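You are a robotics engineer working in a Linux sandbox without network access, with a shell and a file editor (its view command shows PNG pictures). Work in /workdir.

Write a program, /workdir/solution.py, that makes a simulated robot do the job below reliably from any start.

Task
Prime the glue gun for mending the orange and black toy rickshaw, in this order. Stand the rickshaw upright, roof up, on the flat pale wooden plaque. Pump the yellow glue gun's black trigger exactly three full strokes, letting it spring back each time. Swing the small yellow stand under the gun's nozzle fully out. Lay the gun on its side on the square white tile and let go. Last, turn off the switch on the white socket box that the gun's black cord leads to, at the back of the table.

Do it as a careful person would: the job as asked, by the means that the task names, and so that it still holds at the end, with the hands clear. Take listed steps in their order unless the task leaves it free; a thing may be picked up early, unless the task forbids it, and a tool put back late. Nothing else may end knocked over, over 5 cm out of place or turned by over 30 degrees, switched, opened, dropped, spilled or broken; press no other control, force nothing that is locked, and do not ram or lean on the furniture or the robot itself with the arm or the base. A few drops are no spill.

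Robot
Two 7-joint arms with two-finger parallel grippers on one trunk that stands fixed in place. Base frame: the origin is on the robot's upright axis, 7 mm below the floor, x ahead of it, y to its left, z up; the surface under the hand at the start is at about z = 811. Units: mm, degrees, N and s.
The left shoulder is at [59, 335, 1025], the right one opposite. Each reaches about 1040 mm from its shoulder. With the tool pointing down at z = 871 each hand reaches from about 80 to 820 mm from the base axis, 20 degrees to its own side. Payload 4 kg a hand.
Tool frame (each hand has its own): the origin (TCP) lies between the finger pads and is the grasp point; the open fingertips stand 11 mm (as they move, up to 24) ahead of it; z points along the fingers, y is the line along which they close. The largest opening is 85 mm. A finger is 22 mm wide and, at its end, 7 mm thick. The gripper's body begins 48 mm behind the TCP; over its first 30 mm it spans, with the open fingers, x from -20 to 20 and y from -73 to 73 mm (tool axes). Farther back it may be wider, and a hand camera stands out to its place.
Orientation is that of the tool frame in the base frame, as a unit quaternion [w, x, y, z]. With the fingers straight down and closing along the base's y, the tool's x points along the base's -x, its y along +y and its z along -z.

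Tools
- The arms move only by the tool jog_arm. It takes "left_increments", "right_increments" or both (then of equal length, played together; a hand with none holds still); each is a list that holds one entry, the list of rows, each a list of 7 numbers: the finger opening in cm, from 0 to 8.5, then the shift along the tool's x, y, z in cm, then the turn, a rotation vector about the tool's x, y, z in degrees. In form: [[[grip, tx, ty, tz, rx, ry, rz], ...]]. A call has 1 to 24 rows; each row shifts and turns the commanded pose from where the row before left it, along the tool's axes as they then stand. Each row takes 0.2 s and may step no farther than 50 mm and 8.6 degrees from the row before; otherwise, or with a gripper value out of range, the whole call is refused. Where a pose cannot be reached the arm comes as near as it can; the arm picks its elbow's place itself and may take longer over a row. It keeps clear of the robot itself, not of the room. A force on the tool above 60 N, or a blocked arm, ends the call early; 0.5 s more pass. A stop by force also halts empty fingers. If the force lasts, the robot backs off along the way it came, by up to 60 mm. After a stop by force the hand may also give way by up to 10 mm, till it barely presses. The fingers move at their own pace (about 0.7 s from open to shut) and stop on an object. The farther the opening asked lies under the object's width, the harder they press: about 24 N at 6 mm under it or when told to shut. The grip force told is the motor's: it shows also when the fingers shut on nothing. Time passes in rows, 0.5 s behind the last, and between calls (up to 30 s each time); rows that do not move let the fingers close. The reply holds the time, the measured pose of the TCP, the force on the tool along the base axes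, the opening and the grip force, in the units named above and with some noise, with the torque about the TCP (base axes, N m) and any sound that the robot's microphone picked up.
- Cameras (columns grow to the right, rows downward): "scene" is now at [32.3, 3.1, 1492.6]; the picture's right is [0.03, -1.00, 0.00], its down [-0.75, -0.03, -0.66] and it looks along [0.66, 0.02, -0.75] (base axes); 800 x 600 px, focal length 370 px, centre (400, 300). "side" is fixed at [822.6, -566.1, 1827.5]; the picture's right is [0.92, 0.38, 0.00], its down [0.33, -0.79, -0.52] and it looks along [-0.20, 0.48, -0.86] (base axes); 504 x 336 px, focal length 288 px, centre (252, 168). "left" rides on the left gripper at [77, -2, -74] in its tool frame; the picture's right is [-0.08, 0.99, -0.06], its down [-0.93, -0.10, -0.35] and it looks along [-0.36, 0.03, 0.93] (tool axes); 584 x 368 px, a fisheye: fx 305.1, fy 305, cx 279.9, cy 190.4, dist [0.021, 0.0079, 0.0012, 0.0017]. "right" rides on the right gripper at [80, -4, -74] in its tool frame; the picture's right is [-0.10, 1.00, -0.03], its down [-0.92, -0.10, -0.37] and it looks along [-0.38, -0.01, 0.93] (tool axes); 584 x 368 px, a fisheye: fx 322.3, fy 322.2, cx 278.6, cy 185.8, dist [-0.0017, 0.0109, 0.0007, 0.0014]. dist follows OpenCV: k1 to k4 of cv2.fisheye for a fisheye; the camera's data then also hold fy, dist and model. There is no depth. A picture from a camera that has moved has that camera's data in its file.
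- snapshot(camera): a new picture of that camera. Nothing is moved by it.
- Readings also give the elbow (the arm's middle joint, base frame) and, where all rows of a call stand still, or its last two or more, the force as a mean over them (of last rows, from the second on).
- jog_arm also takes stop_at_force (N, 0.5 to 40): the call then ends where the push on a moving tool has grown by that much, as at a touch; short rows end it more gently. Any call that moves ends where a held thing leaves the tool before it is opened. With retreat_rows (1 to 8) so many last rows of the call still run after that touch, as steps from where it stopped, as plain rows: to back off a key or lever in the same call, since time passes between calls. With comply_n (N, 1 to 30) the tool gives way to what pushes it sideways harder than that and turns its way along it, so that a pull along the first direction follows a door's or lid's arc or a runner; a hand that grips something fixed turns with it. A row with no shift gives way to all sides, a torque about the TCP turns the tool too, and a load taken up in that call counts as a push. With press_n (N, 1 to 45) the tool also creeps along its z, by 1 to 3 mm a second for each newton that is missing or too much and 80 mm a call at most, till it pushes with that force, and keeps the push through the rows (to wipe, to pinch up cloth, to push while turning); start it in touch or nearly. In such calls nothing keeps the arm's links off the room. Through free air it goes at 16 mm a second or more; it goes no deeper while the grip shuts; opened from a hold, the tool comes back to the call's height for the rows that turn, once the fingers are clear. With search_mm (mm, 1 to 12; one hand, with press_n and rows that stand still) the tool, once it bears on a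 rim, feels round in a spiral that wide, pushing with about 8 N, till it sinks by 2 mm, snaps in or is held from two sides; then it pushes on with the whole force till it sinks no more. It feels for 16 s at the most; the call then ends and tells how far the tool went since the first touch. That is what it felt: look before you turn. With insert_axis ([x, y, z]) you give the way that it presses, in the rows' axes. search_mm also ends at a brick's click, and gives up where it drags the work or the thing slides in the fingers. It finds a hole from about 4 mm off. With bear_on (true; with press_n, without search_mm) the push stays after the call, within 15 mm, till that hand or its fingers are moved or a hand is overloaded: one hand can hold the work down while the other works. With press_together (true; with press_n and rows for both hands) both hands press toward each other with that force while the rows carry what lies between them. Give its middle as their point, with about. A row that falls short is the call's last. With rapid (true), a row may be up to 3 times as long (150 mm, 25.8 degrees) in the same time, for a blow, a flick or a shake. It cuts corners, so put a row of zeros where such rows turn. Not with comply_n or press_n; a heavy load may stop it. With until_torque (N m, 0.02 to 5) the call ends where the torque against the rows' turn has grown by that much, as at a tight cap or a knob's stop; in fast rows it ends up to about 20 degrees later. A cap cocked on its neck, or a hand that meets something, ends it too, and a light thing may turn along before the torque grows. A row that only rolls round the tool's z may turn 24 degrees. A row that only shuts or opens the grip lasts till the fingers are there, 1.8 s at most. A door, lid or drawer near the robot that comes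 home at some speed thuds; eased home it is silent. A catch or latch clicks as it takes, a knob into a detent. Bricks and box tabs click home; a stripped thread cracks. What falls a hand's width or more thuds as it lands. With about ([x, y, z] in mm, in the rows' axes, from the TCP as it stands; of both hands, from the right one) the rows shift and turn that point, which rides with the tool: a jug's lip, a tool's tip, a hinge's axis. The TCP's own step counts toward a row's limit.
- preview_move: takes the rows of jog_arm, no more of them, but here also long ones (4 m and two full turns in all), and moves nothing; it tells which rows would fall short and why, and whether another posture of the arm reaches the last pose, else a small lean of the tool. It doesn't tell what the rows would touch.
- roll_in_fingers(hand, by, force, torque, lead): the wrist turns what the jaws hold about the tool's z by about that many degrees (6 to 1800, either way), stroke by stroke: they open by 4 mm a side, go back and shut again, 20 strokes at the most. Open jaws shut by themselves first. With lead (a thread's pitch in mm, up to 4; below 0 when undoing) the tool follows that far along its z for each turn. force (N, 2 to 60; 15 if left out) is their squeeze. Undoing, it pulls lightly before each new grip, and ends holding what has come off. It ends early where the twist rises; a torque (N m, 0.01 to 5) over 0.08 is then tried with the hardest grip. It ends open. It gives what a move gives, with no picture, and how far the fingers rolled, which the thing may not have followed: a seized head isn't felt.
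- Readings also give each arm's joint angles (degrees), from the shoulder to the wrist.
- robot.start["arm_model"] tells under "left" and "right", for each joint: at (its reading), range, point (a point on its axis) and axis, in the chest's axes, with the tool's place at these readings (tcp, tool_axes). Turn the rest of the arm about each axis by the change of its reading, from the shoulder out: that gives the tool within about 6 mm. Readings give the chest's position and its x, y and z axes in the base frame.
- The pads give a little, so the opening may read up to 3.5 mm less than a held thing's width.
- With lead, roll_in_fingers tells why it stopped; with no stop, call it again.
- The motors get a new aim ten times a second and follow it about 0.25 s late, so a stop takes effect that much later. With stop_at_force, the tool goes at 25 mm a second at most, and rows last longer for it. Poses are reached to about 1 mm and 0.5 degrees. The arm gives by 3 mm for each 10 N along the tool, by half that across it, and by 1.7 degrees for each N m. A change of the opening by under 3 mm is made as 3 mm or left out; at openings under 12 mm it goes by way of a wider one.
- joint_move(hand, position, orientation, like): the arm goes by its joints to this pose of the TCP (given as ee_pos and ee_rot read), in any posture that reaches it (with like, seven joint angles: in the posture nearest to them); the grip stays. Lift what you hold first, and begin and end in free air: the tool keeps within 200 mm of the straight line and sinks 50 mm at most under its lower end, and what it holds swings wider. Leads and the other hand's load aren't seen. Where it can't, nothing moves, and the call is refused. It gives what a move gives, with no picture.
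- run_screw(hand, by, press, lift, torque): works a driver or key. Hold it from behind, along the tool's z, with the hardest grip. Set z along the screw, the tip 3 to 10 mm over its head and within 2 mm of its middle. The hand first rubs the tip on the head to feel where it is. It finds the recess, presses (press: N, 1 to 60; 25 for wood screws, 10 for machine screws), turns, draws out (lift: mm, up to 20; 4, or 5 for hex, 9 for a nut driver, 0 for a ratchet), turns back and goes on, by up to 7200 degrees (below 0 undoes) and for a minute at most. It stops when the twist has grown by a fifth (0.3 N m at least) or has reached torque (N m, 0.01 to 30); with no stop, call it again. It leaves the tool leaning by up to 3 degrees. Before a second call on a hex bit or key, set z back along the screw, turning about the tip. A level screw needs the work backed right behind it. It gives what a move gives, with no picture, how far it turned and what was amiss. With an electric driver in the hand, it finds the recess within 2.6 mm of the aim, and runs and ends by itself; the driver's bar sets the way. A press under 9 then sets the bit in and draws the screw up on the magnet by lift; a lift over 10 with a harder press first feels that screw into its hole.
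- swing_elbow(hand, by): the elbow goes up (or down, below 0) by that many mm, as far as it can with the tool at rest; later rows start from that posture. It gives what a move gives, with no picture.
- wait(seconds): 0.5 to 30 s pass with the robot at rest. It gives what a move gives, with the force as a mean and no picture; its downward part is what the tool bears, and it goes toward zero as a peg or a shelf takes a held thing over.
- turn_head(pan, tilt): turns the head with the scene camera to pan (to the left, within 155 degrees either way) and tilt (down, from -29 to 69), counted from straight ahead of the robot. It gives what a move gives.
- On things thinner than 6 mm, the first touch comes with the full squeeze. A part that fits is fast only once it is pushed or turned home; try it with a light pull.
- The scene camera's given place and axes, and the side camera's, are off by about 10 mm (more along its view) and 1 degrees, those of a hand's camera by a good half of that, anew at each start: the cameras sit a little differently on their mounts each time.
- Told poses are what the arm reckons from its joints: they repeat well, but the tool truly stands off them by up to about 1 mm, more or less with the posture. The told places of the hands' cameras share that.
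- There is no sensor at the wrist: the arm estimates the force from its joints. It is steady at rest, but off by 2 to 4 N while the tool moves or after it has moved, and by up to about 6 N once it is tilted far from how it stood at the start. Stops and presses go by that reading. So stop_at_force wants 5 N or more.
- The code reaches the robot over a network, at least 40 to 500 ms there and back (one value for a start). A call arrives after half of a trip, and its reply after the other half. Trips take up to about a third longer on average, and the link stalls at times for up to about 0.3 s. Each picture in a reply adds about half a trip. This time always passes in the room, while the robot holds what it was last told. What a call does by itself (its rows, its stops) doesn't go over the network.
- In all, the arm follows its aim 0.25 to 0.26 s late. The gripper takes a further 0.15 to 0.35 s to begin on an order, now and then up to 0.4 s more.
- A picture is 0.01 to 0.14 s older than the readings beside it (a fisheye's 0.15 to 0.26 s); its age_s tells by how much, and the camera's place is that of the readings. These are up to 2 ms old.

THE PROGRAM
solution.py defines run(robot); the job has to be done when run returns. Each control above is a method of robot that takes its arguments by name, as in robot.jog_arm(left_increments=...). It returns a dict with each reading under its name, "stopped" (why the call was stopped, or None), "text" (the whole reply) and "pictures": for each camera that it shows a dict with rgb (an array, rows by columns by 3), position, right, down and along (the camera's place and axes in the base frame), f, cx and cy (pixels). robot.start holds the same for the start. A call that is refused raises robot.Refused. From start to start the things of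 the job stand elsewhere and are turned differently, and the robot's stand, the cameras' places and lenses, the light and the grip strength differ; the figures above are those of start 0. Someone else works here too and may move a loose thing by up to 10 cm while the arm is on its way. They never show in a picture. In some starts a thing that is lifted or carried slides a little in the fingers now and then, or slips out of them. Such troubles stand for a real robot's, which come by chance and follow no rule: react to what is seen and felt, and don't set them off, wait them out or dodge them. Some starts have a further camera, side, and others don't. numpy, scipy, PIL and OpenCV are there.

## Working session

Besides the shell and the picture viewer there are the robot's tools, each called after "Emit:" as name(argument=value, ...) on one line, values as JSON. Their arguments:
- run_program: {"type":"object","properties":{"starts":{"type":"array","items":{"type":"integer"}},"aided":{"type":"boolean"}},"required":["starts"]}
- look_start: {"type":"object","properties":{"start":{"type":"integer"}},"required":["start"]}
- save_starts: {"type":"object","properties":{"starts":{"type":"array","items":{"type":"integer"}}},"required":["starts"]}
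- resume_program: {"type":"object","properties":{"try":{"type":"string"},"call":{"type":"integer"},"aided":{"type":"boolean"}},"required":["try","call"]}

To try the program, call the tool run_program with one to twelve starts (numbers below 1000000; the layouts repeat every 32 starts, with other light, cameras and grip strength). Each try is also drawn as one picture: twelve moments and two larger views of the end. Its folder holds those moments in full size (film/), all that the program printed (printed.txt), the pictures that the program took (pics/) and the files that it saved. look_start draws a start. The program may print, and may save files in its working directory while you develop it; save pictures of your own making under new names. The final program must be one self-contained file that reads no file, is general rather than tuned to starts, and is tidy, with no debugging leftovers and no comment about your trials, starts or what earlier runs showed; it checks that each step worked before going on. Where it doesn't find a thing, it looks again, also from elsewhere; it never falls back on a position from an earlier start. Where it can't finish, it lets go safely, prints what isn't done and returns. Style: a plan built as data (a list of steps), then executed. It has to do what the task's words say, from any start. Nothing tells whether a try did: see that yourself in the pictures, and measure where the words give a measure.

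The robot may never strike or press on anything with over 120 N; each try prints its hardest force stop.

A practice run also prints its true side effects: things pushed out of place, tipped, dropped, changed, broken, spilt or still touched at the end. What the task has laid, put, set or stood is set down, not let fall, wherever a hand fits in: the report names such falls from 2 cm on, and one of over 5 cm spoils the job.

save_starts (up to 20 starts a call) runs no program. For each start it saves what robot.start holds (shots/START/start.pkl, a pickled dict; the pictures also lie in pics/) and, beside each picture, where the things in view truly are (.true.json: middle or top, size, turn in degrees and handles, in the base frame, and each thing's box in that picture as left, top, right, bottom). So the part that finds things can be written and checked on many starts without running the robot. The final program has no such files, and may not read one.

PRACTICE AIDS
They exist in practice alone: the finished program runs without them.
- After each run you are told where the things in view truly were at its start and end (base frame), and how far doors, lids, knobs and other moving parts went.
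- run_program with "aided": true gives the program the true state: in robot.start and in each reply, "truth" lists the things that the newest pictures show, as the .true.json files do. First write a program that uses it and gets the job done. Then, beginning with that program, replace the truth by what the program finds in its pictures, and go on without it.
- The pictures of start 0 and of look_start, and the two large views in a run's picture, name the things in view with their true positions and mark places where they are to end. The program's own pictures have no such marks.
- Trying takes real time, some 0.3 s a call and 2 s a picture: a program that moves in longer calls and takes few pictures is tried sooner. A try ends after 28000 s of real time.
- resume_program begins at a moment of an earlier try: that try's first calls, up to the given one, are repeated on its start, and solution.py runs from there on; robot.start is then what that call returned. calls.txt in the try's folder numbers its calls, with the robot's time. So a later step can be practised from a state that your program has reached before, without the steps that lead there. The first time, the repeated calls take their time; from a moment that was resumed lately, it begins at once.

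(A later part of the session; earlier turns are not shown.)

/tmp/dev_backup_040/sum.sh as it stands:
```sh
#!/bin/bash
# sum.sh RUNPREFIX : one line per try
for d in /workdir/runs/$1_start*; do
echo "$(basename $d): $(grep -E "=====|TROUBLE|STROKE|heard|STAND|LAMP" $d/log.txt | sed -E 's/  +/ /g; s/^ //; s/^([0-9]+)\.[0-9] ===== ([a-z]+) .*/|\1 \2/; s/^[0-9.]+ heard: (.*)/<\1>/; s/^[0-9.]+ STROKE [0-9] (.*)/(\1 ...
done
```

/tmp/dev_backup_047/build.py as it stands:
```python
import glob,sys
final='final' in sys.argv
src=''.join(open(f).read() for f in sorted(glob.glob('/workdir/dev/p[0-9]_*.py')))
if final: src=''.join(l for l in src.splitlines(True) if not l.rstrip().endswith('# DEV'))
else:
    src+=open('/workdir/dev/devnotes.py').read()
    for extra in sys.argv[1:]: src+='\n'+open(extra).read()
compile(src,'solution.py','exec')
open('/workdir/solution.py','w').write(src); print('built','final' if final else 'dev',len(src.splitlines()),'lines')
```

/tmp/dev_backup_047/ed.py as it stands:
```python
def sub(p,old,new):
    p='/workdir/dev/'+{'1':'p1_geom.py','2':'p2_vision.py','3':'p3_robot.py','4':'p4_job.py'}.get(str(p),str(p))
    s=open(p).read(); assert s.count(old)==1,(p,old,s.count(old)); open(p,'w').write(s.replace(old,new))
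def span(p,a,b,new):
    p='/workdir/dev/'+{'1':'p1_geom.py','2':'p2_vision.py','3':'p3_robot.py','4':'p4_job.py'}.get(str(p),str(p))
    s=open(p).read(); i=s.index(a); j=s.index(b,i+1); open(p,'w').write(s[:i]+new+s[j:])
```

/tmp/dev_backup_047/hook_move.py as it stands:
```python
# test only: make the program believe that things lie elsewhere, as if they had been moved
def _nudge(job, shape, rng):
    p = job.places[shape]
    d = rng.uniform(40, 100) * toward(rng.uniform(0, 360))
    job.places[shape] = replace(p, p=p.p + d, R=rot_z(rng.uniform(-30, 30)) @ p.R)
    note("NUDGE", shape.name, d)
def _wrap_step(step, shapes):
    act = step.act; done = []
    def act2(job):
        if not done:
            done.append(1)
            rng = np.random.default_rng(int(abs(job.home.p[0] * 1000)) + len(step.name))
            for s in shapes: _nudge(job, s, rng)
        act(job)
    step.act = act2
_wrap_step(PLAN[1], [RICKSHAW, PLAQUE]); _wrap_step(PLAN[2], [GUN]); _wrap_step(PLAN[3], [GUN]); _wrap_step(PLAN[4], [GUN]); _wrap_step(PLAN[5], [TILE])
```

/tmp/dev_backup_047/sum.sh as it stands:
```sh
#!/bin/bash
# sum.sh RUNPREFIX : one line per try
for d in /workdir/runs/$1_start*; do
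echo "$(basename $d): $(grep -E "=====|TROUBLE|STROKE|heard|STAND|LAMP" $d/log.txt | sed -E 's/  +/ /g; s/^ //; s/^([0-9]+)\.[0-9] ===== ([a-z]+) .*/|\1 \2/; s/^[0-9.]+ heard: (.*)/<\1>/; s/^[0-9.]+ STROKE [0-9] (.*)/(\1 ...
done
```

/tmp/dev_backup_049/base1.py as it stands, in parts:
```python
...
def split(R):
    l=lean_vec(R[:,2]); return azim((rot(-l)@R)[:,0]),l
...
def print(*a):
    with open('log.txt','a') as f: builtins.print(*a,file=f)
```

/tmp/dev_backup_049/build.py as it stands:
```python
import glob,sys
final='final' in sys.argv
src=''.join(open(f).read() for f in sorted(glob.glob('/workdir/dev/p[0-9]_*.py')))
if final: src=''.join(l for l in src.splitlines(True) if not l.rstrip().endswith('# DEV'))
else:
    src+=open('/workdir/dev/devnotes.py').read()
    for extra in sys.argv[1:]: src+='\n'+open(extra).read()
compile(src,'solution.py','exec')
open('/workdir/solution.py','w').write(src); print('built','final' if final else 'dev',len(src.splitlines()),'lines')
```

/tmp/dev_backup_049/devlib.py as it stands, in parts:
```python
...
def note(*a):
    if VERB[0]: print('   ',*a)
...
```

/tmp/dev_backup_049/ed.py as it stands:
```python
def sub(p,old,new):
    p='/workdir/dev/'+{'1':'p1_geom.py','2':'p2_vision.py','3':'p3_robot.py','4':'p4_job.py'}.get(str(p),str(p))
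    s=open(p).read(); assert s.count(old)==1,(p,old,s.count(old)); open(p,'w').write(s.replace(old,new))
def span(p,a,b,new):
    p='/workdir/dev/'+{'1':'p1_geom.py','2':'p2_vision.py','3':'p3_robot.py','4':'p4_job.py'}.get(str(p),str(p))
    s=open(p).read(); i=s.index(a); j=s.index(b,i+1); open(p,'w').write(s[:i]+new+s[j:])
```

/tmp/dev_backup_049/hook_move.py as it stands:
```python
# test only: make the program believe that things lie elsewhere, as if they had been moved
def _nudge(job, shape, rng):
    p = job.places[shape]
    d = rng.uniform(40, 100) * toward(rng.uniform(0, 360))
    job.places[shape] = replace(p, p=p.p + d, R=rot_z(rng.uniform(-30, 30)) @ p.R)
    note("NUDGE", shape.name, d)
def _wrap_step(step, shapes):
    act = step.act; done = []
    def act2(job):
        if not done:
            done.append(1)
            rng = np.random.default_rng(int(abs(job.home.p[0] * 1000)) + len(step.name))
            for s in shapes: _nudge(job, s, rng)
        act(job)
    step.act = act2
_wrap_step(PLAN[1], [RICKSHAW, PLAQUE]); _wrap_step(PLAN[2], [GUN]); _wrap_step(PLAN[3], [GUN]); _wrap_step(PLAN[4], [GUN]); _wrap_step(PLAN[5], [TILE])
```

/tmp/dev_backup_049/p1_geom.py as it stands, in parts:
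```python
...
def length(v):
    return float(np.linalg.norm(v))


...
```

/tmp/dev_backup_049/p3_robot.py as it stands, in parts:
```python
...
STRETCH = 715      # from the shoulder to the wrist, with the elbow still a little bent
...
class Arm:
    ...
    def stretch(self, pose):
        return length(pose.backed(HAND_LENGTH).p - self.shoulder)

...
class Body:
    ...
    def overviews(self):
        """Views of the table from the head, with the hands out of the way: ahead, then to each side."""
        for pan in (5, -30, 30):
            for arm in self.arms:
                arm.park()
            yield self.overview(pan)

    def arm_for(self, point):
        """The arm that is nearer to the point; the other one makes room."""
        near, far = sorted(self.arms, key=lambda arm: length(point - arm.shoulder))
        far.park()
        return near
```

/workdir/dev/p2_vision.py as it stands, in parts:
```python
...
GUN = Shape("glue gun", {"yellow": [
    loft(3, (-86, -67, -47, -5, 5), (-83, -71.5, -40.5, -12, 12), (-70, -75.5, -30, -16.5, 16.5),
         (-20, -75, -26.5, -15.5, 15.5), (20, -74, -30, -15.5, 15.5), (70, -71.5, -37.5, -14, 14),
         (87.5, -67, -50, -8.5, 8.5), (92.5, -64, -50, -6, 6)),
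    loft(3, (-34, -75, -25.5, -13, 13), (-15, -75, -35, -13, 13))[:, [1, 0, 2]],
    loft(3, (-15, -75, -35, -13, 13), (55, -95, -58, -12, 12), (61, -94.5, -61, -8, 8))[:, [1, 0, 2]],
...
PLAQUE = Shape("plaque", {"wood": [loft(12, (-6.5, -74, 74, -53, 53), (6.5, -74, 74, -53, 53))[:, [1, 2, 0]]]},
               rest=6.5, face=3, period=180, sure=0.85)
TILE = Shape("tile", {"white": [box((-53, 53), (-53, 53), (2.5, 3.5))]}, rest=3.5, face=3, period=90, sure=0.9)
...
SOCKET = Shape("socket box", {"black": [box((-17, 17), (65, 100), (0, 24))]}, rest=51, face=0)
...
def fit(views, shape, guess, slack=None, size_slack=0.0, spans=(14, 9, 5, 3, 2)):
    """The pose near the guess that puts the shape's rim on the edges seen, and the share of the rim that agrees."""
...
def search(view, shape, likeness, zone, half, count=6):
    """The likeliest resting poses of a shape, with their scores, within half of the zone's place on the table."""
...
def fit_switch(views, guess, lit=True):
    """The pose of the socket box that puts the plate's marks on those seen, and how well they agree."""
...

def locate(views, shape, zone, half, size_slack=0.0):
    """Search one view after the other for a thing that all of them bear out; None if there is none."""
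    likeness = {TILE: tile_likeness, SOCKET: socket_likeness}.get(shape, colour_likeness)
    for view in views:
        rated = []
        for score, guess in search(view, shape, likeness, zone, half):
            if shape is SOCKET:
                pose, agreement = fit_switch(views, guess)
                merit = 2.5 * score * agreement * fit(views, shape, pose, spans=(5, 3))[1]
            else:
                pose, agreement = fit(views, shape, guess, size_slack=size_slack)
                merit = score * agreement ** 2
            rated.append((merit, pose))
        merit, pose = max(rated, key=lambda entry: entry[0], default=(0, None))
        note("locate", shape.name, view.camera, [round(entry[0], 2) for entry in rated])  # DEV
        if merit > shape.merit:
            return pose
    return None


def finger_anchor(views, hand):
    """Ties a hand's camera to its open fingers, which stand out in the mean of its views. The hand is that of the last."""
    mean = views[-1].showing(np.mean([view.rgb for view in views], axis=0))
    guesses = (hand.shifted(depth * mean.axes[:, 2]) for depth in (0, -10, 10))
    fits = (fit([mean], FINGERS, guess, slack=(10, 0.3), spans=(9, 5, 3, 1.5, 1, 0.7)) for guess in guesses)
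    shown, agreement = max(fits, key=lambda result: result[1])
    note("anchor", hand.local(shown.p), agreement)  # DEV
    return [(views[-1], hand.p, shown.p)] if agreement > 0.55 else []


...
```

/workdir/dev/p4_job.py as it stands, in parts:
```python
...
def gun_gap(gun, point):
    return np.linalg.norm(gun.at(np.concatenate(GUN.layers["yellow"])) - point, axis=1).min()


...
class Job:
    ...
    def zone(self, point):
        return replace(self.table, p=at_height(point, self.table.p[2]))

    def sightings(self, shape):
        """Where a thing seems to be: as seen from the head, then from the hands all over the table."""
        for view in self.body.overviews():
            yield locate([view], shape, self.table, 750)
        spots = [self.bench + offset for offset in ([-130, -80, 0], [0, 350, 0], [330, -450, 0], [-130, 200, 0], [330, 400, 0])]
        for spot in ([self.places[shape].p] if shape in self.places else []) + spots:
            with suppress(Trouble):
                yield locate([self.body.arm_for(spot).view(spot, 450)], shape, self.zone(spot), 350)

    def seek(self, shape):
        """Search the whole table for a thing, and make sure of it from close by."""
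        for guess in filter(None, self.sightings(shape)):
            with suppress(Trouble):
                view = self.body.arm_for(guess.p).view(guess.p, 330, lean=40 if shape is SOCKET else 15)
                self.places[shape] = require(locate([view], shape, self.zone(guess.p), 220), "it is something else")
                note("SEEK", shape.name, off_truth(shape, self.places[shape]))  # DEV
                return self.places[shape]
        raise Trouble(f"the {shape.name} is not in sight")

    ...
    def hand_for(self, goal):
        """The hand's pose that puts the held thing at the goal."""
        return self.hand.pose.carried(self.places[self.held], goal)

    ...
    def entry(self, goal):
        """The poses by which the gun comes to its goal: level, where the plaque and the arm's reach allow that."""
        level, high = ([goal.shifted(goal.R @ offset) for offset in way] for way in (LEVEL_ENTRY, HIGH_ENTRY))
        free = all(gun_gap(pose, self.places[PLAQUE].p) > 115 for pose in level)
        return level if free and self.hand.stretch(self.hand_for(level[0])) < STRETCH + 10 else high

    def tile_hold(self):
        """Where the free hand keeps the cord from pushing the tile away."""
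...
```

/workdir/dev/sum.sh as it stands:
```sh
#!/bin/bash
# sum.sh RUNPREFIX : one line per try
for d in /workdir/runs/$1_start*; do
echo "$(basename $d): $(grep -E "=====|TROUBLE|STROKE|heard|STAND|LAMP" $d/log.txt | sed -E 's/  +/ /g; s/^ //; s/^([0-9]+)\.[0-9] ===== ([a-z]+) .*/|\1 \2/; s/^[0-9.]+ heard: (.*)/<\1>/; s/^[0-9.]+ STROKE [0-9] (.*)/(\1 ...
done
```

```bash
cd /workdir; bash dev/sum.sh 051; grep -E "FOLLOW (plaque|tile)|  ->" runs/051_*/log.txt | cut -c6-150
```

```text
051_start2058: |0 find |69 stand |137 draw |167 pump <click> (0.18 49.9) <click> (-0.12 50.3) <click> (0.18 50.5) |210 swing 221.3 TROUBLE the held thing left the tool; the commanded pose is now  |225 swing 57.0 <click> 134.0 |260 lay 294.8 TROUBLE the held thing left the tool; the commanded pose is now  |298 lay |387 turn <click> L 0.59 0.76 
051_start2088: |0 find |70 stand |104 draw |132 pump <click> (0.52 71.5) <click> (0.52 69.3) <click> (0.52 71.0) |177 swing 58.0 <click> 138.0 |212 lay |280 turn <click> L 0.54 0.71 
051_start2090: |0 find |71 stand |176 draw |208 pump <click> (-0.16 84.1) <click> (0.14 83.8) <click> (0.14 86.0) |251 swing 61.0 <click> 139.0 |286 lay |350 turn <click> L 0.59 0.79 
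051_start2122: |0 find |76 stand |146 draw |182 pump <click> (-0.02 59.6) <click> (-0.02 54.6) <click> (0.28 59.8) |232 swing 59.0 <click> 137.0 |272 lay |347 turn <click> L 0.6 0.79 
051_start2058/log.txt: 127.6 FOLLOW plaque 0.72 [832.2 430.9 809. ] yaw 1.1 tilt 0.1 ERR [ 3.2  3.9 -4. ] -3.9
051_start2058/log.txt: 127.6   -> 0.76 [832.  429.4 808.9] yaw 2.9 tilt 0.1 ERR [ 3.   2.4 -4.1] -2.1
051_start2058/log.txt: 137.4 FOLLOW plaque 0.88 [832.9 427.4 809. ] yaw 5.5 tilt 0.1 ERR [ 3.9  0.4 -4. ] 0.5
051_start2058/log.txt: 324.3 FOLLOW tile 0.98 [549.3 160.2 806.2] yaw 19.9 tilt 0.0 ERR [-1.7  1.2 -3.8] 0.9
051_start2058/log.txt: 342.6 FOLLOW tile 0.83 [549.  159.8 807.5] yaw 19.1 tilt 0.0 ERR [-2.   0.8 -2.5] 0.1
051_start2058/log.txt: 342.6   -> 0.83 [549.1 159.8 807.3] yaw 19.2 tilt 0.0 ERR [-1.9  0.8 -2.7] 0.2
051_start2058/log.txt: 362.4 FOLLOW tile 0.94 [549.6 159.5 806.9] yaw 19.7 tilt 0.1 ERR [-1.4  0.5 -3.1] 0.7
051_start2058/log.txt: 387.1 FOLLOW tile 1.0 [551.1 164.7 806.7] yaw 20.4 tilt 0.0 ERR [-0.9  0.7 -3.3] 0.4
051_start2088/log.txt:  94.7 FOLLOW plaque 1.0 [696.3 344.5 750.6] yaw 175.9 tilt 0.0 ERR [ 0.3  1.5 -1.4] -0.1
051_start2088/log.txt: 104.1 FOLLOW plaque 1.0 [696.4 344.1 750.7] yaw 176.4 tilt 0.1 ERR [ 0.4  1.1 -1.3] 0.4
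051_start2088/log.txt: 254.7 FOLLOW tile 1.0 [527.5  54.4 747.3] yaw 25.8 tilt 0.1 ERR [ 0.5  1.4 -1.7] -0.2
051_start2088/log.txt: 280.5 FOLLOW tile 1.0 [528.   56.3 747.2] yaw 25.5 tilt 0.1 ERR [ 1.   0.3 -1.8] -0.5
051_start2090/log.txt: 119.4   -> 0.71 [962.  329.4 838.4] yaw -79.1 tilt 6.2 ERR [3.  0.4 0.4] 1.9
051_start2090/log.txt: 167.6 FOLLOW plaque 0.91 [832.6 431.3 810.7] yaw 1.2 tilt 0.0 ERR [ 3.6  4.3 -2.3] -3.8
051_start2090/log.txt: 176.0 FOLLOW plaque 0.92 [833.5 427.8 810.8] yaw 5.5 tilt 0.1 ERR [ 4.5  0.8 -2.2] 0.5
051_start2090/log.txt: 326.7 FOLLOW tile 0.99 [551.9 159.5 808.1] yaw 19.6 tilt 0.0 ERR [ 0.9  0.5 -1.9] 0.6
051_start2090/log.txt: 350.9 FOLLOW tile 1.0 [551.2 160.4 808.2] yaw 19.4 tilt 0.0 ERR [ 0.2  0.4 -1.8] 0.4
051_start2122/log.txt: 135.4 FOLLOW plaque 0.88 [835.3 429.3 813.2] yaw 3.3 tilt 0.1 ERR [6.3 2.3 0.2] -1.7
051_start2122/log.txt: 146.1 FOLLOW plaque 0.99 [832.1 427.5 813.1] yaw 5.3 tilt 0.1 ERR [3.1 0.5 0.1] 0.3
051_start2122/log.txt: 320.1 FOLLOW tile 0.98 [551.5 158.7 809.8] yaw 19.1 tilt 0.1 ERR [ 0.5 -0.3 -0.2] 0.1
051_start2122/log.txt: 347.8 FOLLOW tile 1.0 [553.1 162.  809.9] yaw 19.5 tilt 0.1 ERR [ 1.1  0.  -0.1] 0.5
```

```bash
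cd /workdir; grep -vE "  view" runs/051_start2058/log.txt | sed -n '/260.. ===== lay/,/===== turn/p' | sed -E 's/ q \[[^]]*\]//' | cut -c1-150
```

```text
 260.0 ===== lay the glue gun on the tile
 264.5   mv r [ 300. -460. 1130.] h 30 l 10 err 0.5 0.4 F [ 2.2 -0.1  0.3] w 85.3 0.1 
 265.6   mv l [697. 125. 856.] h -159 l 4 err 0.5 0.4 F [ 1.2  0.6 -1.8] w 38.0 51.4 
 267.2       TRUE glue gun [695.0, 63.0, 826.0] -85.0 1
 267.2   mv l [698. 126. 840.] h -159 l 4 err 1.9 0.5 F [1.2 0.8 1.5] w 38.0 50.9 
 269.2   mv l [698. 126. 839.] h -159 l 5 err 10.5 0.5 F [ 0.3  0.6 -1. ] w 38.0 51.1 stopped in row 7 (left hand): the force on the tool changed by a
 270.7       TRUE glue gun [698.0, 64.0, 819.0] -83.0 8
 270.7   mv l [698. 125. 839.] h -159 l 4 err 0.4 0.6 F [ 1.1  1.5 -0.1] w 58.0 0.0 
 272.7   mv l [666. 133. 968.] h -159 l 4 err 0.8 0.0 F [ 0.3  0.8 -0.5] w 58.0 0.1 
 272.7 FOLLOW glue gun 0.94 [697.6  65.3 817.2] yaw -82.2 tilt 7.8 ERR [-0.4  1.3 -1.8] 0.8 1.1 k 1.001
 278.8   mv l [680. 112. 973.] h -8 l 8 err 1.1 0.2 F [ 0.6  0.  -1. ] w 60.9 0.0 
 280.9   mv l [684. 106. 966.] h 25 l 9 err 0.7 0.2 F [0.7 0.5 0.2] w 60.9 0.2 
 280.9 FOLLOW glue gun 0.95 [697.2  64.6 816.9] yaw -82.7 tilt 8.2 ERR [-0.8  0.6 -2.1] 0.3 0.6 k 1.001
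 283.0   mv l [694. 116. 885.] h 24 l 7 err 1.3 0.4 F [ 0.3  0.9 -0.4] w 60.9 0.0 
 283.0 FOLLOW glue gun 0.94 [698.6  65.4 818.9] yaw -82.5 tilt 8.4 ERR [ 0.6  1.4 -0.1] 0.5 0.7 k 1.001
 286.5   mv l [695. 124. 836.] h 24 l 8 err 0.7 0.5 F [0.8 0.9 0.4] w 60.9 0.1 
 288.4   mv l [695. 124. 836.] h 24 l 8 err 0.6 0.6 F [0.9 2.1 1.4] w 38.3 50.6 
 289.6       TRUE glue gun [698.0, 64.0, 841.0] -82.0 7
 289.6   mv l [695. 124. 858.] h 24 l 8 err 0.7 0.1 F [ 1.8  1.1 -2.3] w 38.3 50.4 
 291.0       TRUE glue gun [694.0, 63.0, 843.0] -85.0 1
 291.0   mv l [692. 124. 855.] h 22 l 10 err 0.6 0.1 F [ 0.9  0.4 -1.2] w 38.3 51.3 
 294.8       TRUE glue gun [704.0, 120.0, 822.0] -122.0 3
 294.8   mv l [744. 166. 862.] h -42 l 10 err 12.5 2.5 F [-0.2 -0.1  2.3] w 21.2 0.1 stopped in row 14 (left hand): the held thing left the tool; the 
 294.8 TROUBLE the left hand stopped on its way: stopped in row 14 (left hand): the held thing left the tool; the commanded pose is now the measured o
 296.5   mv l [743. 166. 861.] h -42 l 10 err 1.4 0.1 F [0.2 0.9 0.1] w 58.3 0.1 
 298.5   mv l [727. 182. 989.] h -42 l 10 err 0.5 0.1 F [0.3 0.6 0.2] w 58.3 0.3 
 298.5 FOLLOW glue gun 0.95 [701.9 122.2 824.4] yaw -121.7 tilt 2.4 ERR [-1.1  1.2  1.4] 0.3 1.5 k 1.001
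 298.5 ===== lay the glue gun on the tile
 301.2   mv l [720. 178. 968.] h -15 l 2 err 0.4 0.1 F [-0.2  1.7 -0.6] w 58.3 0.1 
 301.2 FOLLOW glue gun 0.91 [702.1 122.4 822.3] yaw -121.9 tilt 0.9 ERR [-0.9  1.4 -0.7] 0.1 1.5 k 1.001
 303.6   mv l [739. 170. 887.] h -15 l 1 err 0.5 0.2 F [ 0.  -0.2 -1.6] w 58.3 0.0 
 303.6 FOLLOW glue gun 0.95 [702.  121.6 823. ] yaw -121.5 tilt 2.1 ERR [-1.   0.6  0. ] 0.5 0.5 k 1.001
 307.0   mv l [739. 171. 837.] h -15 l 1 err 0.4 0.2 F [0.  0.9 0.5] w 58.3 0.1 
 308.7   mv l [739. 171. 838.] h -15 l 1 err 0.3 0.6 F [1.9 1.5 1.8] w 38.9 50.5 
 310.0       TRUE glue gun [704.0, 120.0, 845.0] -121.0 2
 310.0   mv l [739. 171. 859.] h -15 l 1 err 0.7 0.5 F [ 1.2  0.  -2.2] w 38.3 50.6 
 313.1       TRUE glue gun [696.0, 64.0, 842.0] -84.0 2
 313.1   mv l [695. 126. 856.] h 22 l 3 err 0.4 0.7 F [ 0.5 -0.9 -2.4] w 38.3 50.6 
 317.4       TRUE glue gun [551.0, 140.0, 918.0] -150.0 1
 317.4   mv l [607. 167. 932.] h -44 l 2 err 1.3 0.5 F [ 1.3 -1.1 -1.6] w 38.3 50.6 
 323.3   mv r [542.  42. 972.] h -91 l 36 err 1.2 0.3 F [ 1.5 -0.4  0.4] w 50.5 0.2 
 324.3   mv r [540.  44. 942.] h -91 l 36 err 1.0 0.4 F [0.8 0.3 1.7] w 50.5 0.1 
 324.3 FOLLOW glue gun 0.86 [550.2 141.9 916.8] yaw -149.9 tilt 0.4 ERR [-0.8  1.9 -1.2] 0.1 1.3 k 1.001
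 324.3 FOLLOW tile 0.98 [549.3 160.2 806.2] yaw 19.9 tilt 0.0 ERR [-1.7  1.2 -3.8] 0.9
 330.3   mv r [ 310. -439. 1124.] h 25 l 9 err 0.7 0.2 F [-0.1 -1.4 -0.2] w 85.3 0.0 
 331.3   mv r [ 301. -459. 1130.] h 30 l 10 err 1.1 0.3 F [ 0.6  1.1 -0.1] w 85.3 0.0 
 334.1       TRUE glue gun [690.0, 145.0, 841.0] -151.0 1
 334.1   mv l [746. 171. 855.] h -45 l 2 err 0.4 0.4 F [ 0.3 -0.4 -2.5] w 38.3 50.7 
 340.8   mv r [536.  43. 972.] h -91 l 36 err 2.5 0.2 F [-0.8  0.8  0.5] w 50.5 0.1 
 342.6   mv r [539.  44. 941.] h -91 l 36 err 0.8 0.2 F [-0.4 -0.1  0.7] w 50.5 0.0 
 342.6 FOLLOW glue gun 0.76 [689.3 146.1 839.8] yaw -150.0 tilt 0.8 ERR [-0.7  1.1 -1.2] 1.0 0.5 k 1.001
 342.6 FOLLOW tile 0.83 [549.  159.8 807.5] yaw 19.1 tilt 0.0 ERR [-2.   0.8 -2.5] 0.1
 342.6 locate tile right [0.31, 0.05, 0.08, 0.04, 0.04, 0.01]
 342.6 locate tile left [0.02, 0.02, 0.02, 0.0, 0.01, 0.01]
 342.6 locate tile scene [0.46, 0.05, 0.14, 0.04, 0.06, 0.02]
 342.6   -> 0.83 [549.1 159.8 807.3] yaw 19.2 tilt 0.0 ERR [-1.9  0.8 -2.7] 0.2
 349.9   mv r [ 308. -439. 1122.] h 25 l 9 err 2.6 0.4 F [ 1.6  0.4 -1.3] w 85.3 0.1 
 350.9   mv r [ 301. -459. 1129.] h 30 l 10 err 1.5 0.3 F [ 0.8  0.2 -0.5] w 85.3 0.0 
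 352.6       TRUE glue gun [690.0, 144.0, 913.0] -150.0 2
 352.6   mv l [745. 170. 928.] h -45 l 2 err 139.4 1.5 F [ 0.8  1.2 -1.9] w 38.0 50.7 fell short
 355.3       TRUE glue gun [549.0, 142.0, 923.0] -151.0 0
 355.3   mv l [606. 168. 936.] h -46 l 2 err 1.0 0.3 F [ 0.4  0.4 -1.8] w 38.0 51.1 
 361.3   mv r [539.  43. 970.] h -91 l 36 err 2.2 0.3 F [ 0.7 -1.  -0.4] w 50.5 0.0 
 362.4   mv r [538.  43. 943.] h -91 l 36 err 1.4 0.2 F [0.  0.7 1.6] w 50.5 0.0 
 362.4 FOLLOW glue gun 0.85 [548.2 143.6 921.5] yaw -150.9 tilt 1.1 ERR [-0.8  1.6 -1.5] 0.1 1.1 k 1.001
 362.4 FOLLOW tile 0.94 [549.6 159.5 806.9] yaw 19.7 tilt 0.1 ERR [-1.4  0.5 -3.1] 0.7
 365.1   mv r [540. 109. 851.] h -91 l 36 err 0.3 0.4 F [0.2 0.4 0.5] w 0.0 40.6 
 368.4       TRUE ceramic tile [553.0, 163.0, 810.0] 109.0 0
 368.4   mv r [540. 120. 838.] h -91 l 36 err 6.6 0.4 F [-1.4 -0.3  2.5] w 0.0 40.5 stopped in row 12 (right hand): the force on the tool changed by a
 369.4   mv r [542. 120. 838.] h -91 l 36 err 4.0 0.2 F [-1.5 -0.8  7.7] w 0.0 40.2 
 371.4       TRUE glue gun [550.0, 140.0, 841.0] -151.0 1
 371.4   mv l [606. 166. 856.] h -46 l 3 err 0.5 0.1 F [ 1.4  1.4 -0.8] w 38.0 50.6 
 372.5       TRUE glue gun [550.0, 140.0, 834.0] -151.0 1
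 372.5   mv l [606. 166. 849.] h -46 l 3 err 0.2 0.0 F [ 1.4  1.1 -0.4] w 38.0 50.9 
 374.9   mv l [606. 166. 845.] h -46 l 3 err 6.3 0.0 F [0.6 1.1 1.2] w 38.0 50.8 stopped in row 9 (left hand): the force on the tool changed by as muc
 376.5       TRUE glue gun [557.0, 132.0, 831.0] -138.0 2
 376.5   mv l [607. 166. 845.] h -46 l 3 err 0.3 0.0 F [0.5 1.2 1.6] w 58.0 0.0 
 378.5   mv r [540.  43. 943.] h -91 l 37 err 0.4 0.2 F [ 0.7  0.2 -0.7] w 0.0 41.0 
 380.6   mv l [606. 160. 974.] h -46 l 3 err 0.3 0.0 F [-0.1 -0.1  0. ] w 58.0 0.1 
 386.0   mv r [ 310. -439. 1124.] h 25 l 9 err 0.7 0.2 F [ 0.5 -0.5 -0.6] w 85.3 0.1 
 387.1   mv r [ 300. -460. 1130.] h 30 l 10 err 0.4 0.2 F [ 0.9 -0.7 -0.7] w 85.3 0.0 
 387.1 FOLLOW glue gun 0.89 [555.2 134.  829.5] yaw -137.3 tilt 0.9 ERR [-0.8  1.  -1.5] 0.7 1.0 k 1.001
 387.1 FOLLOW tile 1.0 [551.1 164.7 806.7] yaw 20.4 tilt 0.0 ERR [-0.9  0.7 -3.3] 0.4
 387.1 ===== turn off the switch on the socket box
```

```bash
cd /workdir; grep -vE "  view" runs/051_start2090/log.txt | sed -n '/===== stand/,/===== draw/p' | sed -E 's/ q \[[^]]*\]//' | cut -c1-150
```

```text
  71.8 ===== stand the rickshaw on the plaque
  75.3   mv l [ 299.  458. 1131.] h -30 l 10 err 2.7 0.2 F [-0.8 -0.5 -1.5] w 85.1 0.0 
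  75.3 locate rickshaw scene [0.31, 0.29, 0.07, 0.06, 0.03, 0.04]
  78.1 locate rickshaw scene [0.28, 0.25, 0.31, 0.4, 0.05, 0.11]
  81.1 locate rickshaw scene [0.36, 0.32, 0.05, 0.05, 0.19, 0.09]
  85.9   mv r [ 521.  -32. 1161.] h 33 l 15 err 0.9 0.4 F [-0.3  0.5 -0.1] w 85.1 0.0 
  85.9 locate rickshaw right [0.08, 0.07, 0.06, 0.07, 0.0, 0.13]
  89.9   mv r [ 301. -461. 1131.] h 30 l 10 err 1.7 0.5 F [ 0.   2.  -2.1] w 85.1 0.1 
  93.3   mv l [ 643.  414. 1162.] h 8 l 15 err 1.4 0.2 F [-0.4 -1.2 -0.9] w 85.1 0.1 
  93.3 locate rickshaw left [0.08, 0.09, 0.02, 0.02, 0.04, 0.02]
  97.3   mv l [ 300.  458. 1129.] h -30 l 10 err 1.7 0.2 F [-2.1  0.1  0. ] w 85.1 0.1 
 101.0   mv r [ 831. -375. 1114.] h -2 l 39 err 1.6 0.3 F [ 1.5  4.4 -0.6] w 85.1 0.0 
 101.0 locate rickshaw right [0.07, 0.05, 0.12, 0.08, 0.08, 0.13]
 105.2   mv r [ 300. -458. 1130.] h 30 l 10 err 2.3 0.4 F [ 1.1 -0.2 -0.6] w 85.1 0.0 
 108.4   mv l [ 512.  274. 1160.] h -7 l 15 err 1.8 0.3 F [-1.9 -0.9 -1.2] w 85.1 0.0 
 108.4 locate rickshaw left [0.0, 0.0, 0.0, 0.0]
 111.7   mv l [ 833.  441. 1115.] h 8 l 39 err 1.3 0.4 F [ 0.8 -0.2 -2. ] w 85.1 0.0 
 111.7 locate rickshaw left [0.74, 0.62, 0.07, 0.09, 0.05, 0.02]
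 114.0   mv l [ 847.  326. 1051.] h 0 l 33 err 1.5 0.2 F [-0.4 -0.2 -1. ] w 85.1 0.1 
 114.0 locate rickshaw left [0.81, 0.57, 0.04, 0.02, 0.02, 0.02]
 114.0 SEEK rickshaw [959.4 329.1 835.7] yaw -80.6 tilt 1.9 ERR [ 0.4  0.1 -2.3] 0.4
 119.4   mv l [816. 281. 911.] h -90 l 55 err 0.8 0.3 F [-0.4 -1.  -2.1] w 85.1 0.0 
 119.4 FOLLOW rickshaw 0.71 [959.6 328.5 838.7] yaw -78.7 tilt 3.8 ERR [ 0.6 -0.5  0.7] 2.3
 119.4 locate rickshaw left [0.43, 0.33, 0.07, 0.02, 0.02, 0.02]
 119.4   -> 0.71 [962.  329.4 838.4] yaw -79.1 tilt 6.2 ERR [3.  0.4 0.4] 1.9
 121.7   mv l [816. 280. 910.] h -90 l 55 err 1.2 0.1 F [ 0.3 -1.6 -1.1] w 0.0 69.5 
 123.8   mv l [906. 280. 840.] h -90 l 55 err 0.5 0.2 F [-1.   0.2 -1.3] w 0.0 69.4 
 129.7       TRUE toy rickshaw [975.0, 355.0, 838.0] -37.0 5
 129.7   mv l [985. 299. 840.] h -91 l 55 err 0.7 0.4 F [ 0.  -0.4 -1.4] w 0.0 69.1 
 131.9   mv l [878. 299. 914.] h -91 l 55 err 0.8 0.3 F [-0.7  0.7 -0.9] w 0.0 69.3 
 137.4   mv l [ 300.  460. 1130.] h -30 l 10 err 0.2 0.2 F [-1.7 -1.8 -1.8] w 85.1 0.0 
 140.7   mv l [ 300.  460. 1130.] h -30 l 10 err 0.1 0.1 F [ 0.  -0.7 -2. ] w 85.1 0.0 unwound
 142.1 locate rickshaw scene [0.32, 0.32, 0.27, 0.3, 0.05, 0.03]
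 144.8 locate rickshaw scene [0.3, 0.26, 0.48, 0.41, 0.07, 0.04]
 150.0   mv l [ 857.  358. 1039.] h 2 l 36 err 1.9 0.3 F [-0.9  1.  -2.8] w 85.1 0.0 
 150.0 locate rickshaw left [0.73, 0.6, 0.04, 0.02, 0.01, 0.01]
 150.0 SEEK rickshaw [978.3 355.9 833.2] yaw -37.9 tilt 4.9 ERR [ 3.3  0.9 -4.8] -0.9
 153.2   mv l [876. 418. 933.] h -25 l 49 err 0.6 0.4 F [ 1.   0.4 -0.5] w 73.3 0.0 
 154.9 FOLLOW rickshaw 0.98 [973.6 355.7 838.5] yaw -36.4 tilt 3.9 ERR [-1.4  0.7  0.5] 0.6
 156.8   mv l [922. 397. 878.] h -34 l 61 err 0.3 0.2 F [ 1.5  1.2 -1.4] w 73.3 0.2 
 156.8 FOLLOW rickshaw 0.96 [973.2 355.1 839.5] yaw -36.6 tilt 3.6 ERR [-1.8  0.1  1.5] 0.4
 160.4   mv l [957. 370. 854.] h -34 l 61 err 0.5 0.3 F [ 0.9  2.2 -0.2] w 73.3 0.1 
 162.4   mv l [957. 369. 853.] h -34 l 61 err 1.3 0.4 F [0.5 1.2 0. ] w 52.5 86.7 
 163.6       TRUE toy rickshaw [975.0, 355.0, 870.0] -37.0 5
 163.6   mv l [956. 369. 886.] h -34 l 61 err 0.6 0.0 F [-0.2  0.5 -0.2] w 52.5 86.8 
 167.6       TRUE toy rickshaw [832.0, 428.0, 865.0] 5.0 6
 167.6   mv l [808. 428. 881.] h 9 l 61 err 0.9 0.4 F [ 0.   1.6 -2.8] w 52.5 87.5 
 167.6 FOLLOW plaque 0.91 [832.6 431.3 810.7] yaw 1.2 tilt 0.0 ERR [ 3.6  4.3 -2.3] -3.8
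 169.2       TRUE toy rickshaw [834.0, 432.0, 865.0] 1.0 6
 169.2   mv l [810. 433. 880.] h 5 l 62 err 1.3 0.3 F [ 0.   1.2 -1.2] w 52.5 86.2 
 170.4       TRUE toy rickshaw [834.0, 431.0, 853.0] 1.0 6
 170.4   mv l [810. 432. 868.] h 5 l 62 err 0.8 0.2 F [-0.7  0.8 -2.1] w 52.5 86.4 
 172.4   mv l [811. 433. 866.] h 4 l 62 err 8.3 0.1 F [ 0.2  0.4 -0.3] w 52.5 87.3 stopped in row 7 (left hand): the force on the tool changed by as m
 174.0   mv l [811. 433. 866.] h 5 l 62 err 0.1 0.2 F [ 0.2  0.2 -0.7] w 72.2 0.0 
 176.0   mv l [696. 436. 926.] h 5 l 62 err 1.0 0.0 F [ 2.   0.8 -2.8] w 72.2 0.0 
 176.0 FOLLOW rickshaw 0.98 [829.1 432.2 853.5] yaw 0.3 tilt 3.5 ERR [-4.9  0.2  3.5] 0.3
 176.0 FOLLOW plaque 0.92 [833.5 427.8 810.8] yaw 5.5 tilt 0.1 ERR [ 4.5  0.8 -2.2] 0.5
 176.0 ===== draw the glue gun back on its saucer
```

```bash
cd /workdir; python3 - <<'E'
import glob,re,numpy as np,collections
S=collections.defaultdict(list)
for f in sorted(glob.glob('runs/0[345][0-9]_start*/log.txt')):
    n=int(f.split('/')[1][:3])
    if n<36 or n in(43,45,46): continue
    L=open(f).read().splitlines()
    for i,l in enumerate(L):
        m=re.search(r'locate ([a-z ]+) (scene|left|right) \[(.*)\]',l)
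        if m and m.group(3):
            j=i-1
            while 'locate' in L[j]: j-=1
            if 'FOLLOW' in L[j]: continue
            v=sorted([float(x) for x in re.findall(r'(?<![a-z\d])\d+\.\d+',m.group(3))])[::-1]
            S[(m.group(1),'scene' if m.group(2)=='scene' else 'hand')].append((v[0],v[1] if len(v)>1 else 0,f.split('/')[1].replace('_start','/')))
for k,v in sorted(S.items()):
    a=np.array([x[0] for x in v]); b=np.array([x[1] for x in v]); print(k,len(a),np.percentile(a,[0,5,25,50]).round(2),'2nd',np.percentile(b,[50,95,100]).round(2),[(x[0],x[2]) for x in sorted(v)[:7]])
E
```

```text
('glue gun', 'scene') 96 [0.13 0.41 0.53 0.6 ] 2nd [0.12 0.19 0.38] [(0.13, '041/28'), (0.2, '051/2122'), (0.33, '036/38'), (0.34, '042/102'), (0.41, '036/38'), (0.41, '051/2122'), (0.42, '041/28')]
('plaque', 'hand') 45 [0.82 0.87 0.91 0.91] 2nd [0.   0.1  0.21] [(0.82, '040/25'), (0.82, '042/104'), (0.87, '041/27'), (0.87, '042/97'), (0.87, '044/142'), (0.88, '039/52'), (0.88, '051/2088')]
('plaque', 'scene') 45 [0.43 0.5  0.89 0.9 ] 2nd [0.12 0.41 0.58] [(0.43, '051/2058'), (0.43, '050/2058'), (0.45, '050/2058'), (0.72, '051/2090'), (0.8, '042/104'), (0.83, '051/2088'), (0.84, '042/106')]
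('rickshaw', 'hand') 66 [0.   0.1  0.77 0.82] 2nd [0.63 0.71 0.76] [(0.0, '036/42'), (0.0, '051/2090'), (0.09, '051/2090'), (0.09, '036/42'), (0.11, '036/42'), (0.13, '051/2090'), (0.13, '051/2090')]
('rickshaw', 'scene') 64 [0.3  0.33 0.44 0.64] 2nd [0.52 0.73 0.78] [(0.3, '036/42'), (0.31, '051/2090'), (0.32, '051/2090'), (0.33, '036/42'), (0.33, '036/42'), (0.33, '042/106'), (0.34, '042/106')]
('socket box', 'hand') 41 [0.48 0.6  0.71 0.76] 2nd [0.14 0.23 0.29] [(0.48, '044/149'), (0.59, '039/35'), (0.6, '042/115'), (0.65, '036/42'), (0.66, '051/2088'), (0.67, '042/106'), (0.68, '039/66')]
('socket box', 'scene') 41 [0.52 0.54 0.65 0.77] 2nd [0.28 0.38 0.46] [(0.52, '042/107'), (0.52, '041/31'), (0.54, '041/30'), (0.55, '039/35'), (0.57, '042/96'), (0.58, '040/26'), (0.61, '042/104')]
('tile', 'hand') 44 [0.57 0.61 0.77 0.86] 2nd [0.06 0.17 0.2 ] [(0.57, '041/30'), (0.58, '039/66'), (0.59, '040/23'), (0.7, '044/131'), (0.71, '039/37'), (0.72, '040/26'), (0.73, '041/29')]
('tile', 'scene') 46 [0.32 0.55 0.88 0.95] 2nd [0.28 0.39 0.47] [(0.32, '051/2090'), (0.34, '042/106'), (0.49, '042/106'), (0.74, '039/37'), (0.75, '051/2090'), (0.78, '039/50'), (0.8, '036/34')]
```

```bash
cd /workdir; for d in 041_start28 051_start2122 036_start38 042_start102; do echo $d; grep -E "locate glue|SURVEY|calibrate" runs/$d/log.txt | head -8 | cut -c1-150; done; for d in 051_start2090 042_start106; do echo $d; grep -E "locate (tile|plaque)|SEEK (tile|plaque)" runs/$d/log.txt | head -8 | cut -c1-150; done; python3 - <<'E'
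import cv2,numpy as np,glob
ims=[]
for d in ('051_start2122','051_start2090'):
    f=sorted(glob.glob(f'/workdir/runs/{d}/pics/*_scene.png'))[1]
    ims.append(cv2.resize(cv2.imread(f)[130:340,230:550],None,fx=2,fy=2,interpolation=cv2.INTER_CUBIC))
cv2.imwrite('/tmp/v.png',np.hstack(ims))
E
```

```text
041_start28
  16.7 locate glue gun scene [0.12, 0.42, 0.11, 0.08, 0.05, 0.04]
  16.7 locate glue gun scene [0.13, 0.12, 0.09, 0.09, 0.08, 0.05]
  16.7 locate glue gun scene [0.66, 0.12, 0.05, 0.09, 0.06, 0.01]
  58.0 calibrate 1432 1033 [196 383 428 485 435 490 447] 0.28
  58.0 locate glue gun scene [0.63, 0.12, 0.05, 0.07, 0.03, 0.01]
  58.0 SURVEY guess 879.91 level 818.39 k 1.01 [633.  112.4 843.6] yaw 8.6 tilt 6.6 {'scene': array([-0.8, -0.5, -4.7, -0.6, -0.1,  0.3]), 'left': arr
051_start2122
  12.6 locate glue gun scene [0.19, 0.41, 0.08, 0.13, 0.05, 0.06]
  12.6 locate glue gun scene [0.2, 0.15, 0.09, 0.1, 0.13, 0.07]
  12.6 locate glue gun scene [0.62, 0.2, 0.08, 0.05, 0.11, 0.03]
  57.1 calibrate 1711 1330 [442 507 472 588 442 444 527] 0.31
  57.1 locate glue gun scene [0.52, 0.11, 0.05, 0.04, 0.0, 0.05]
  57.1 SURVEY guess 855.09 level 806.72 k 0.99 [881.7  12.9 831. ] yaw -31.0 tilt 6.5 ERR [-0.3 -1.1  2. ] 0.0 1.0 k 0.998 {'scene': array([ 2.9,  8.3
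036_start38
  16.1 locate glue gun scene [0.13, 0.41, 0.11, 0.07, 0.05, 0.06]
  16.1 locate glue gun scene [0.13, 0.09, 0.12, 0.08, 0.33, 0.05]
  16.1 locate glue gun scene [0.65, 0.13, 0.05, 0.06, 0.08, 0.05]
  51.6 calibrate 1441 1051 [181 377 440 427 491 473 493] 0.32
  51.6 locate glue gun scene [0.63, 0.13, 0.06, 0.07, 0.02, 0.01]
  51.6 SURVEY guess 883.97 level 820.67 k 1.02 [620.9 177.3 845.7] yaw 11.8 tilt 6.9 ERR [ 0.9  0.3 -0.3] 0.8 0.1 k 1.005 {'scene': array([-8.1, -1.9,
042_start102
  17.6 locate glue gun scene [0.13, 0.42, 0.11, 0.08, 0.35, 0.04]
  17.6 locate glue gun scene [0.12, 0.1, 0.08, 0.08, 0.34, 0.05]
  17.6 locate glue gun scene [0.61, 0.13, 0.06, 0.08, 0.06, 0.04]
  53.3 calibrate 1677 1283 [308 491 484 512 537 527 495] 0.3
  53.3 locate glue gun scene [0.66, 0.11, 0.05, 0.07, 0.02, 0.02]
  53.3 SURVEY guess 898.24 level 823.79 k 1.01 [619.  177.9 848.8] yaw 11.8 tilt 7.0 {'scene': array([-0.1,  4.9, 17.6, -0.6,  0.1, -1.2]), 'left': ar
051_start2090
  47.7 locate tile scene [0.32, 0.31, 0.28, 0.16, 0.27, 0.27]
  55.4 locate tile scene [0.75, 0.23, 0.34, 0.27, 0.12, 0.13]
  62.0 locate tile left [0.91, 0.03, 0.03, 0.03, 0.02, 0.01]
  62.0 SEEK tile [550.9 159.4 806.8] yaw 19.8 tilt 0.0 ERR [-0.1  0.4 -3.2] 0.8
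  67.6 locate plaque scene [0.72, 0.17, 0.03, 0.11, 0.14, 0.14]
  71.8 locate plaque left [0.9, 0.01]
  71.8 SEEK plaque [829.1 428.1 810.4] yaw 5.7 tilt 0.0 ERR [ 0.1  1.1 -2.6] 0.7
042_start106
  48.3 locate tile scene [0.34, 0.22, 0.2, 0.13, 0.31, 0.09]
  57.8 locate tile scene [0.49, 0.24, 0.29, 0.31, 0.18, 0.23]
  65.3 locate tile left [0.91, 0.02, 0.03, 0.01, 0.0, 0.01]
  65.3 SEEK tile [552.2 158.5 808.3] yaw 19.3 tilt 0.0
  71.1 locate plaque scene [0.84, 0.2, 0.03, 0.16, 0.05, 0.13]
  75.6 locate plaque left [0.92, 0.01]
  75.6 SEEK plaque [830.8 427.3 812.6] yaw 5.2 tilt 0.0
```

View /tmp/v.png

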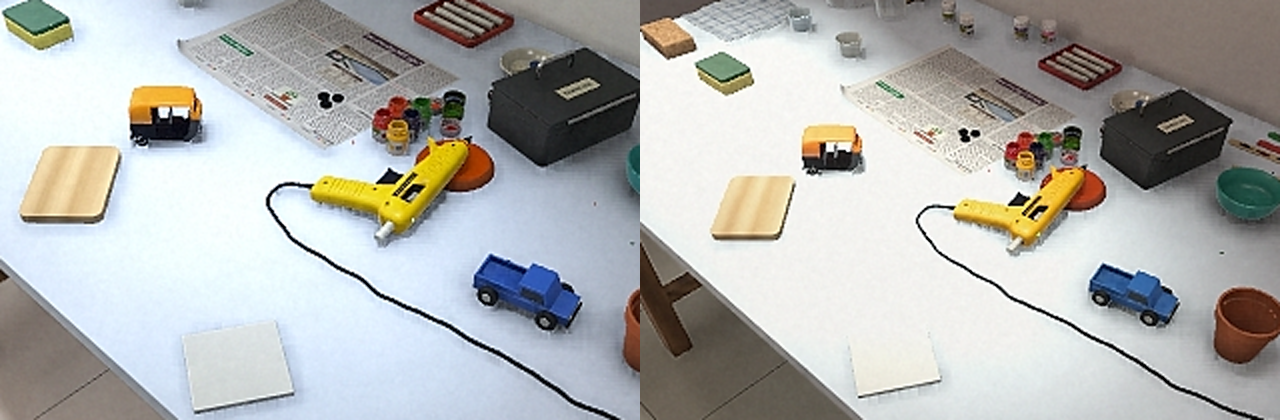

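```bash
cd /workdir/dev; python3 - <<'E'
from ed import *
span(2,"def locate(views, shape, zone, half, size_slack=0.0):","def finger_anchor(",'''def candidates(view, witnesses, shape, zone, half, size_slack=0.0):
    """Where a view seems to show a thing, as (merit, pose), rated by how well the witnessing views bear it out; best first."""
    likeness = {TILE: tile_likeness, SOCKET: socket_likeness}.get(shape, colour_likeness)
    rated = []
    for score, guess in search(view, shape, likeness, zone, half):
        if shape is SOCKET:
            pose, agreement = fit_switch(witnesses, guess)
            merit = 2.5 * score * agreement * fit(witnesses, shape, pose, spans=(5, 3))[1]
        else:
            pose, agreement = fit(witnesses, shape, guess, size_slack=size_slack)
            merit = score * agreement ** 2
        rated.append((merit, pose))
    note("locate", shape.name, view.camera, [round(entry[0], 2) for entry in rated])  # DEV
    return sorted(rated, key=lambda entry: -entry[0])


def locate(views, shape, zone, half, size_slack=0.0):
    """Search one view after the other for a thing that all of them bear out; None if there is none."""
    return next((pose for view in views for merit, pose in candidates(view, views, shape, zone, half, size_slack)
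                 if merit > shape.merit), None)


''')
span(4,"    def sightings(self, shape):","    def seek(self, shape):",'''    def sightings(self, shape):
        """Where a thing seems to be: as seen from the head, then from the hands at doubtful places and all over the table."""
        hints = [(1, self.places[shape])] if shape in self.places else []
        for view in self.body.overviews():
            rated = candidates(view, [view], shape, self.table, 750)
            yield from (pose for merit, pose in rated[:1] if merit > shape.merit)
            hints += [(merit, pose) for merit, pose in rated[:1] if 0.6 * shape.merit < merit <= shape.merit]
        spots = [pose.p for _, pose in sorted(hints, key=lambda hint: -hint[0])]
        spots += [self.bench + offset for offset in ([-130, -80, 0], [0, 350, 0], [330, 400, 0], [-130, 200, 0], [330, -450, 0])]
        for spot in spots:
            with suppress(Trouble):
                yield locate([self.body.arm_for(spot).view(spot, 450)], shape, self.zone(spot), 350)

''')
sub(4,"""        free = all(gun_gap(pose, self.places[PLAQUE].p) > 115 for pose in level)
        return level if free and self.hand.stretch(self.hand_for(level[0])) < STRETCH + 10 else high
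""","""        free = all(gun_gap(pose, self.places[PLAQUE].p) > 115 for pose in level)
        best = level if free and self.hand.stretch(self.hand_for(level[0])) < STRETCH + 10 else high
        return next((begun for begun in (level, high) if length(begun[0].p - self.places[GUN].p) < 25), best)
""")
sub(4,'''"""The poses by which the gun comes to its goal: level, where the plaque and the arm's reach allow that."""''','''"""The gun's way to its goal: the one it has begun, or else the level one if the plaque and the arm's reach allow."""''')
E
cd /workdir; python3 dev/build.py dev/hook_move.py; awk 'length>130' dev/p[1-4]*.py | grep -v DEV
```

```text
built dev 1577 lines
```

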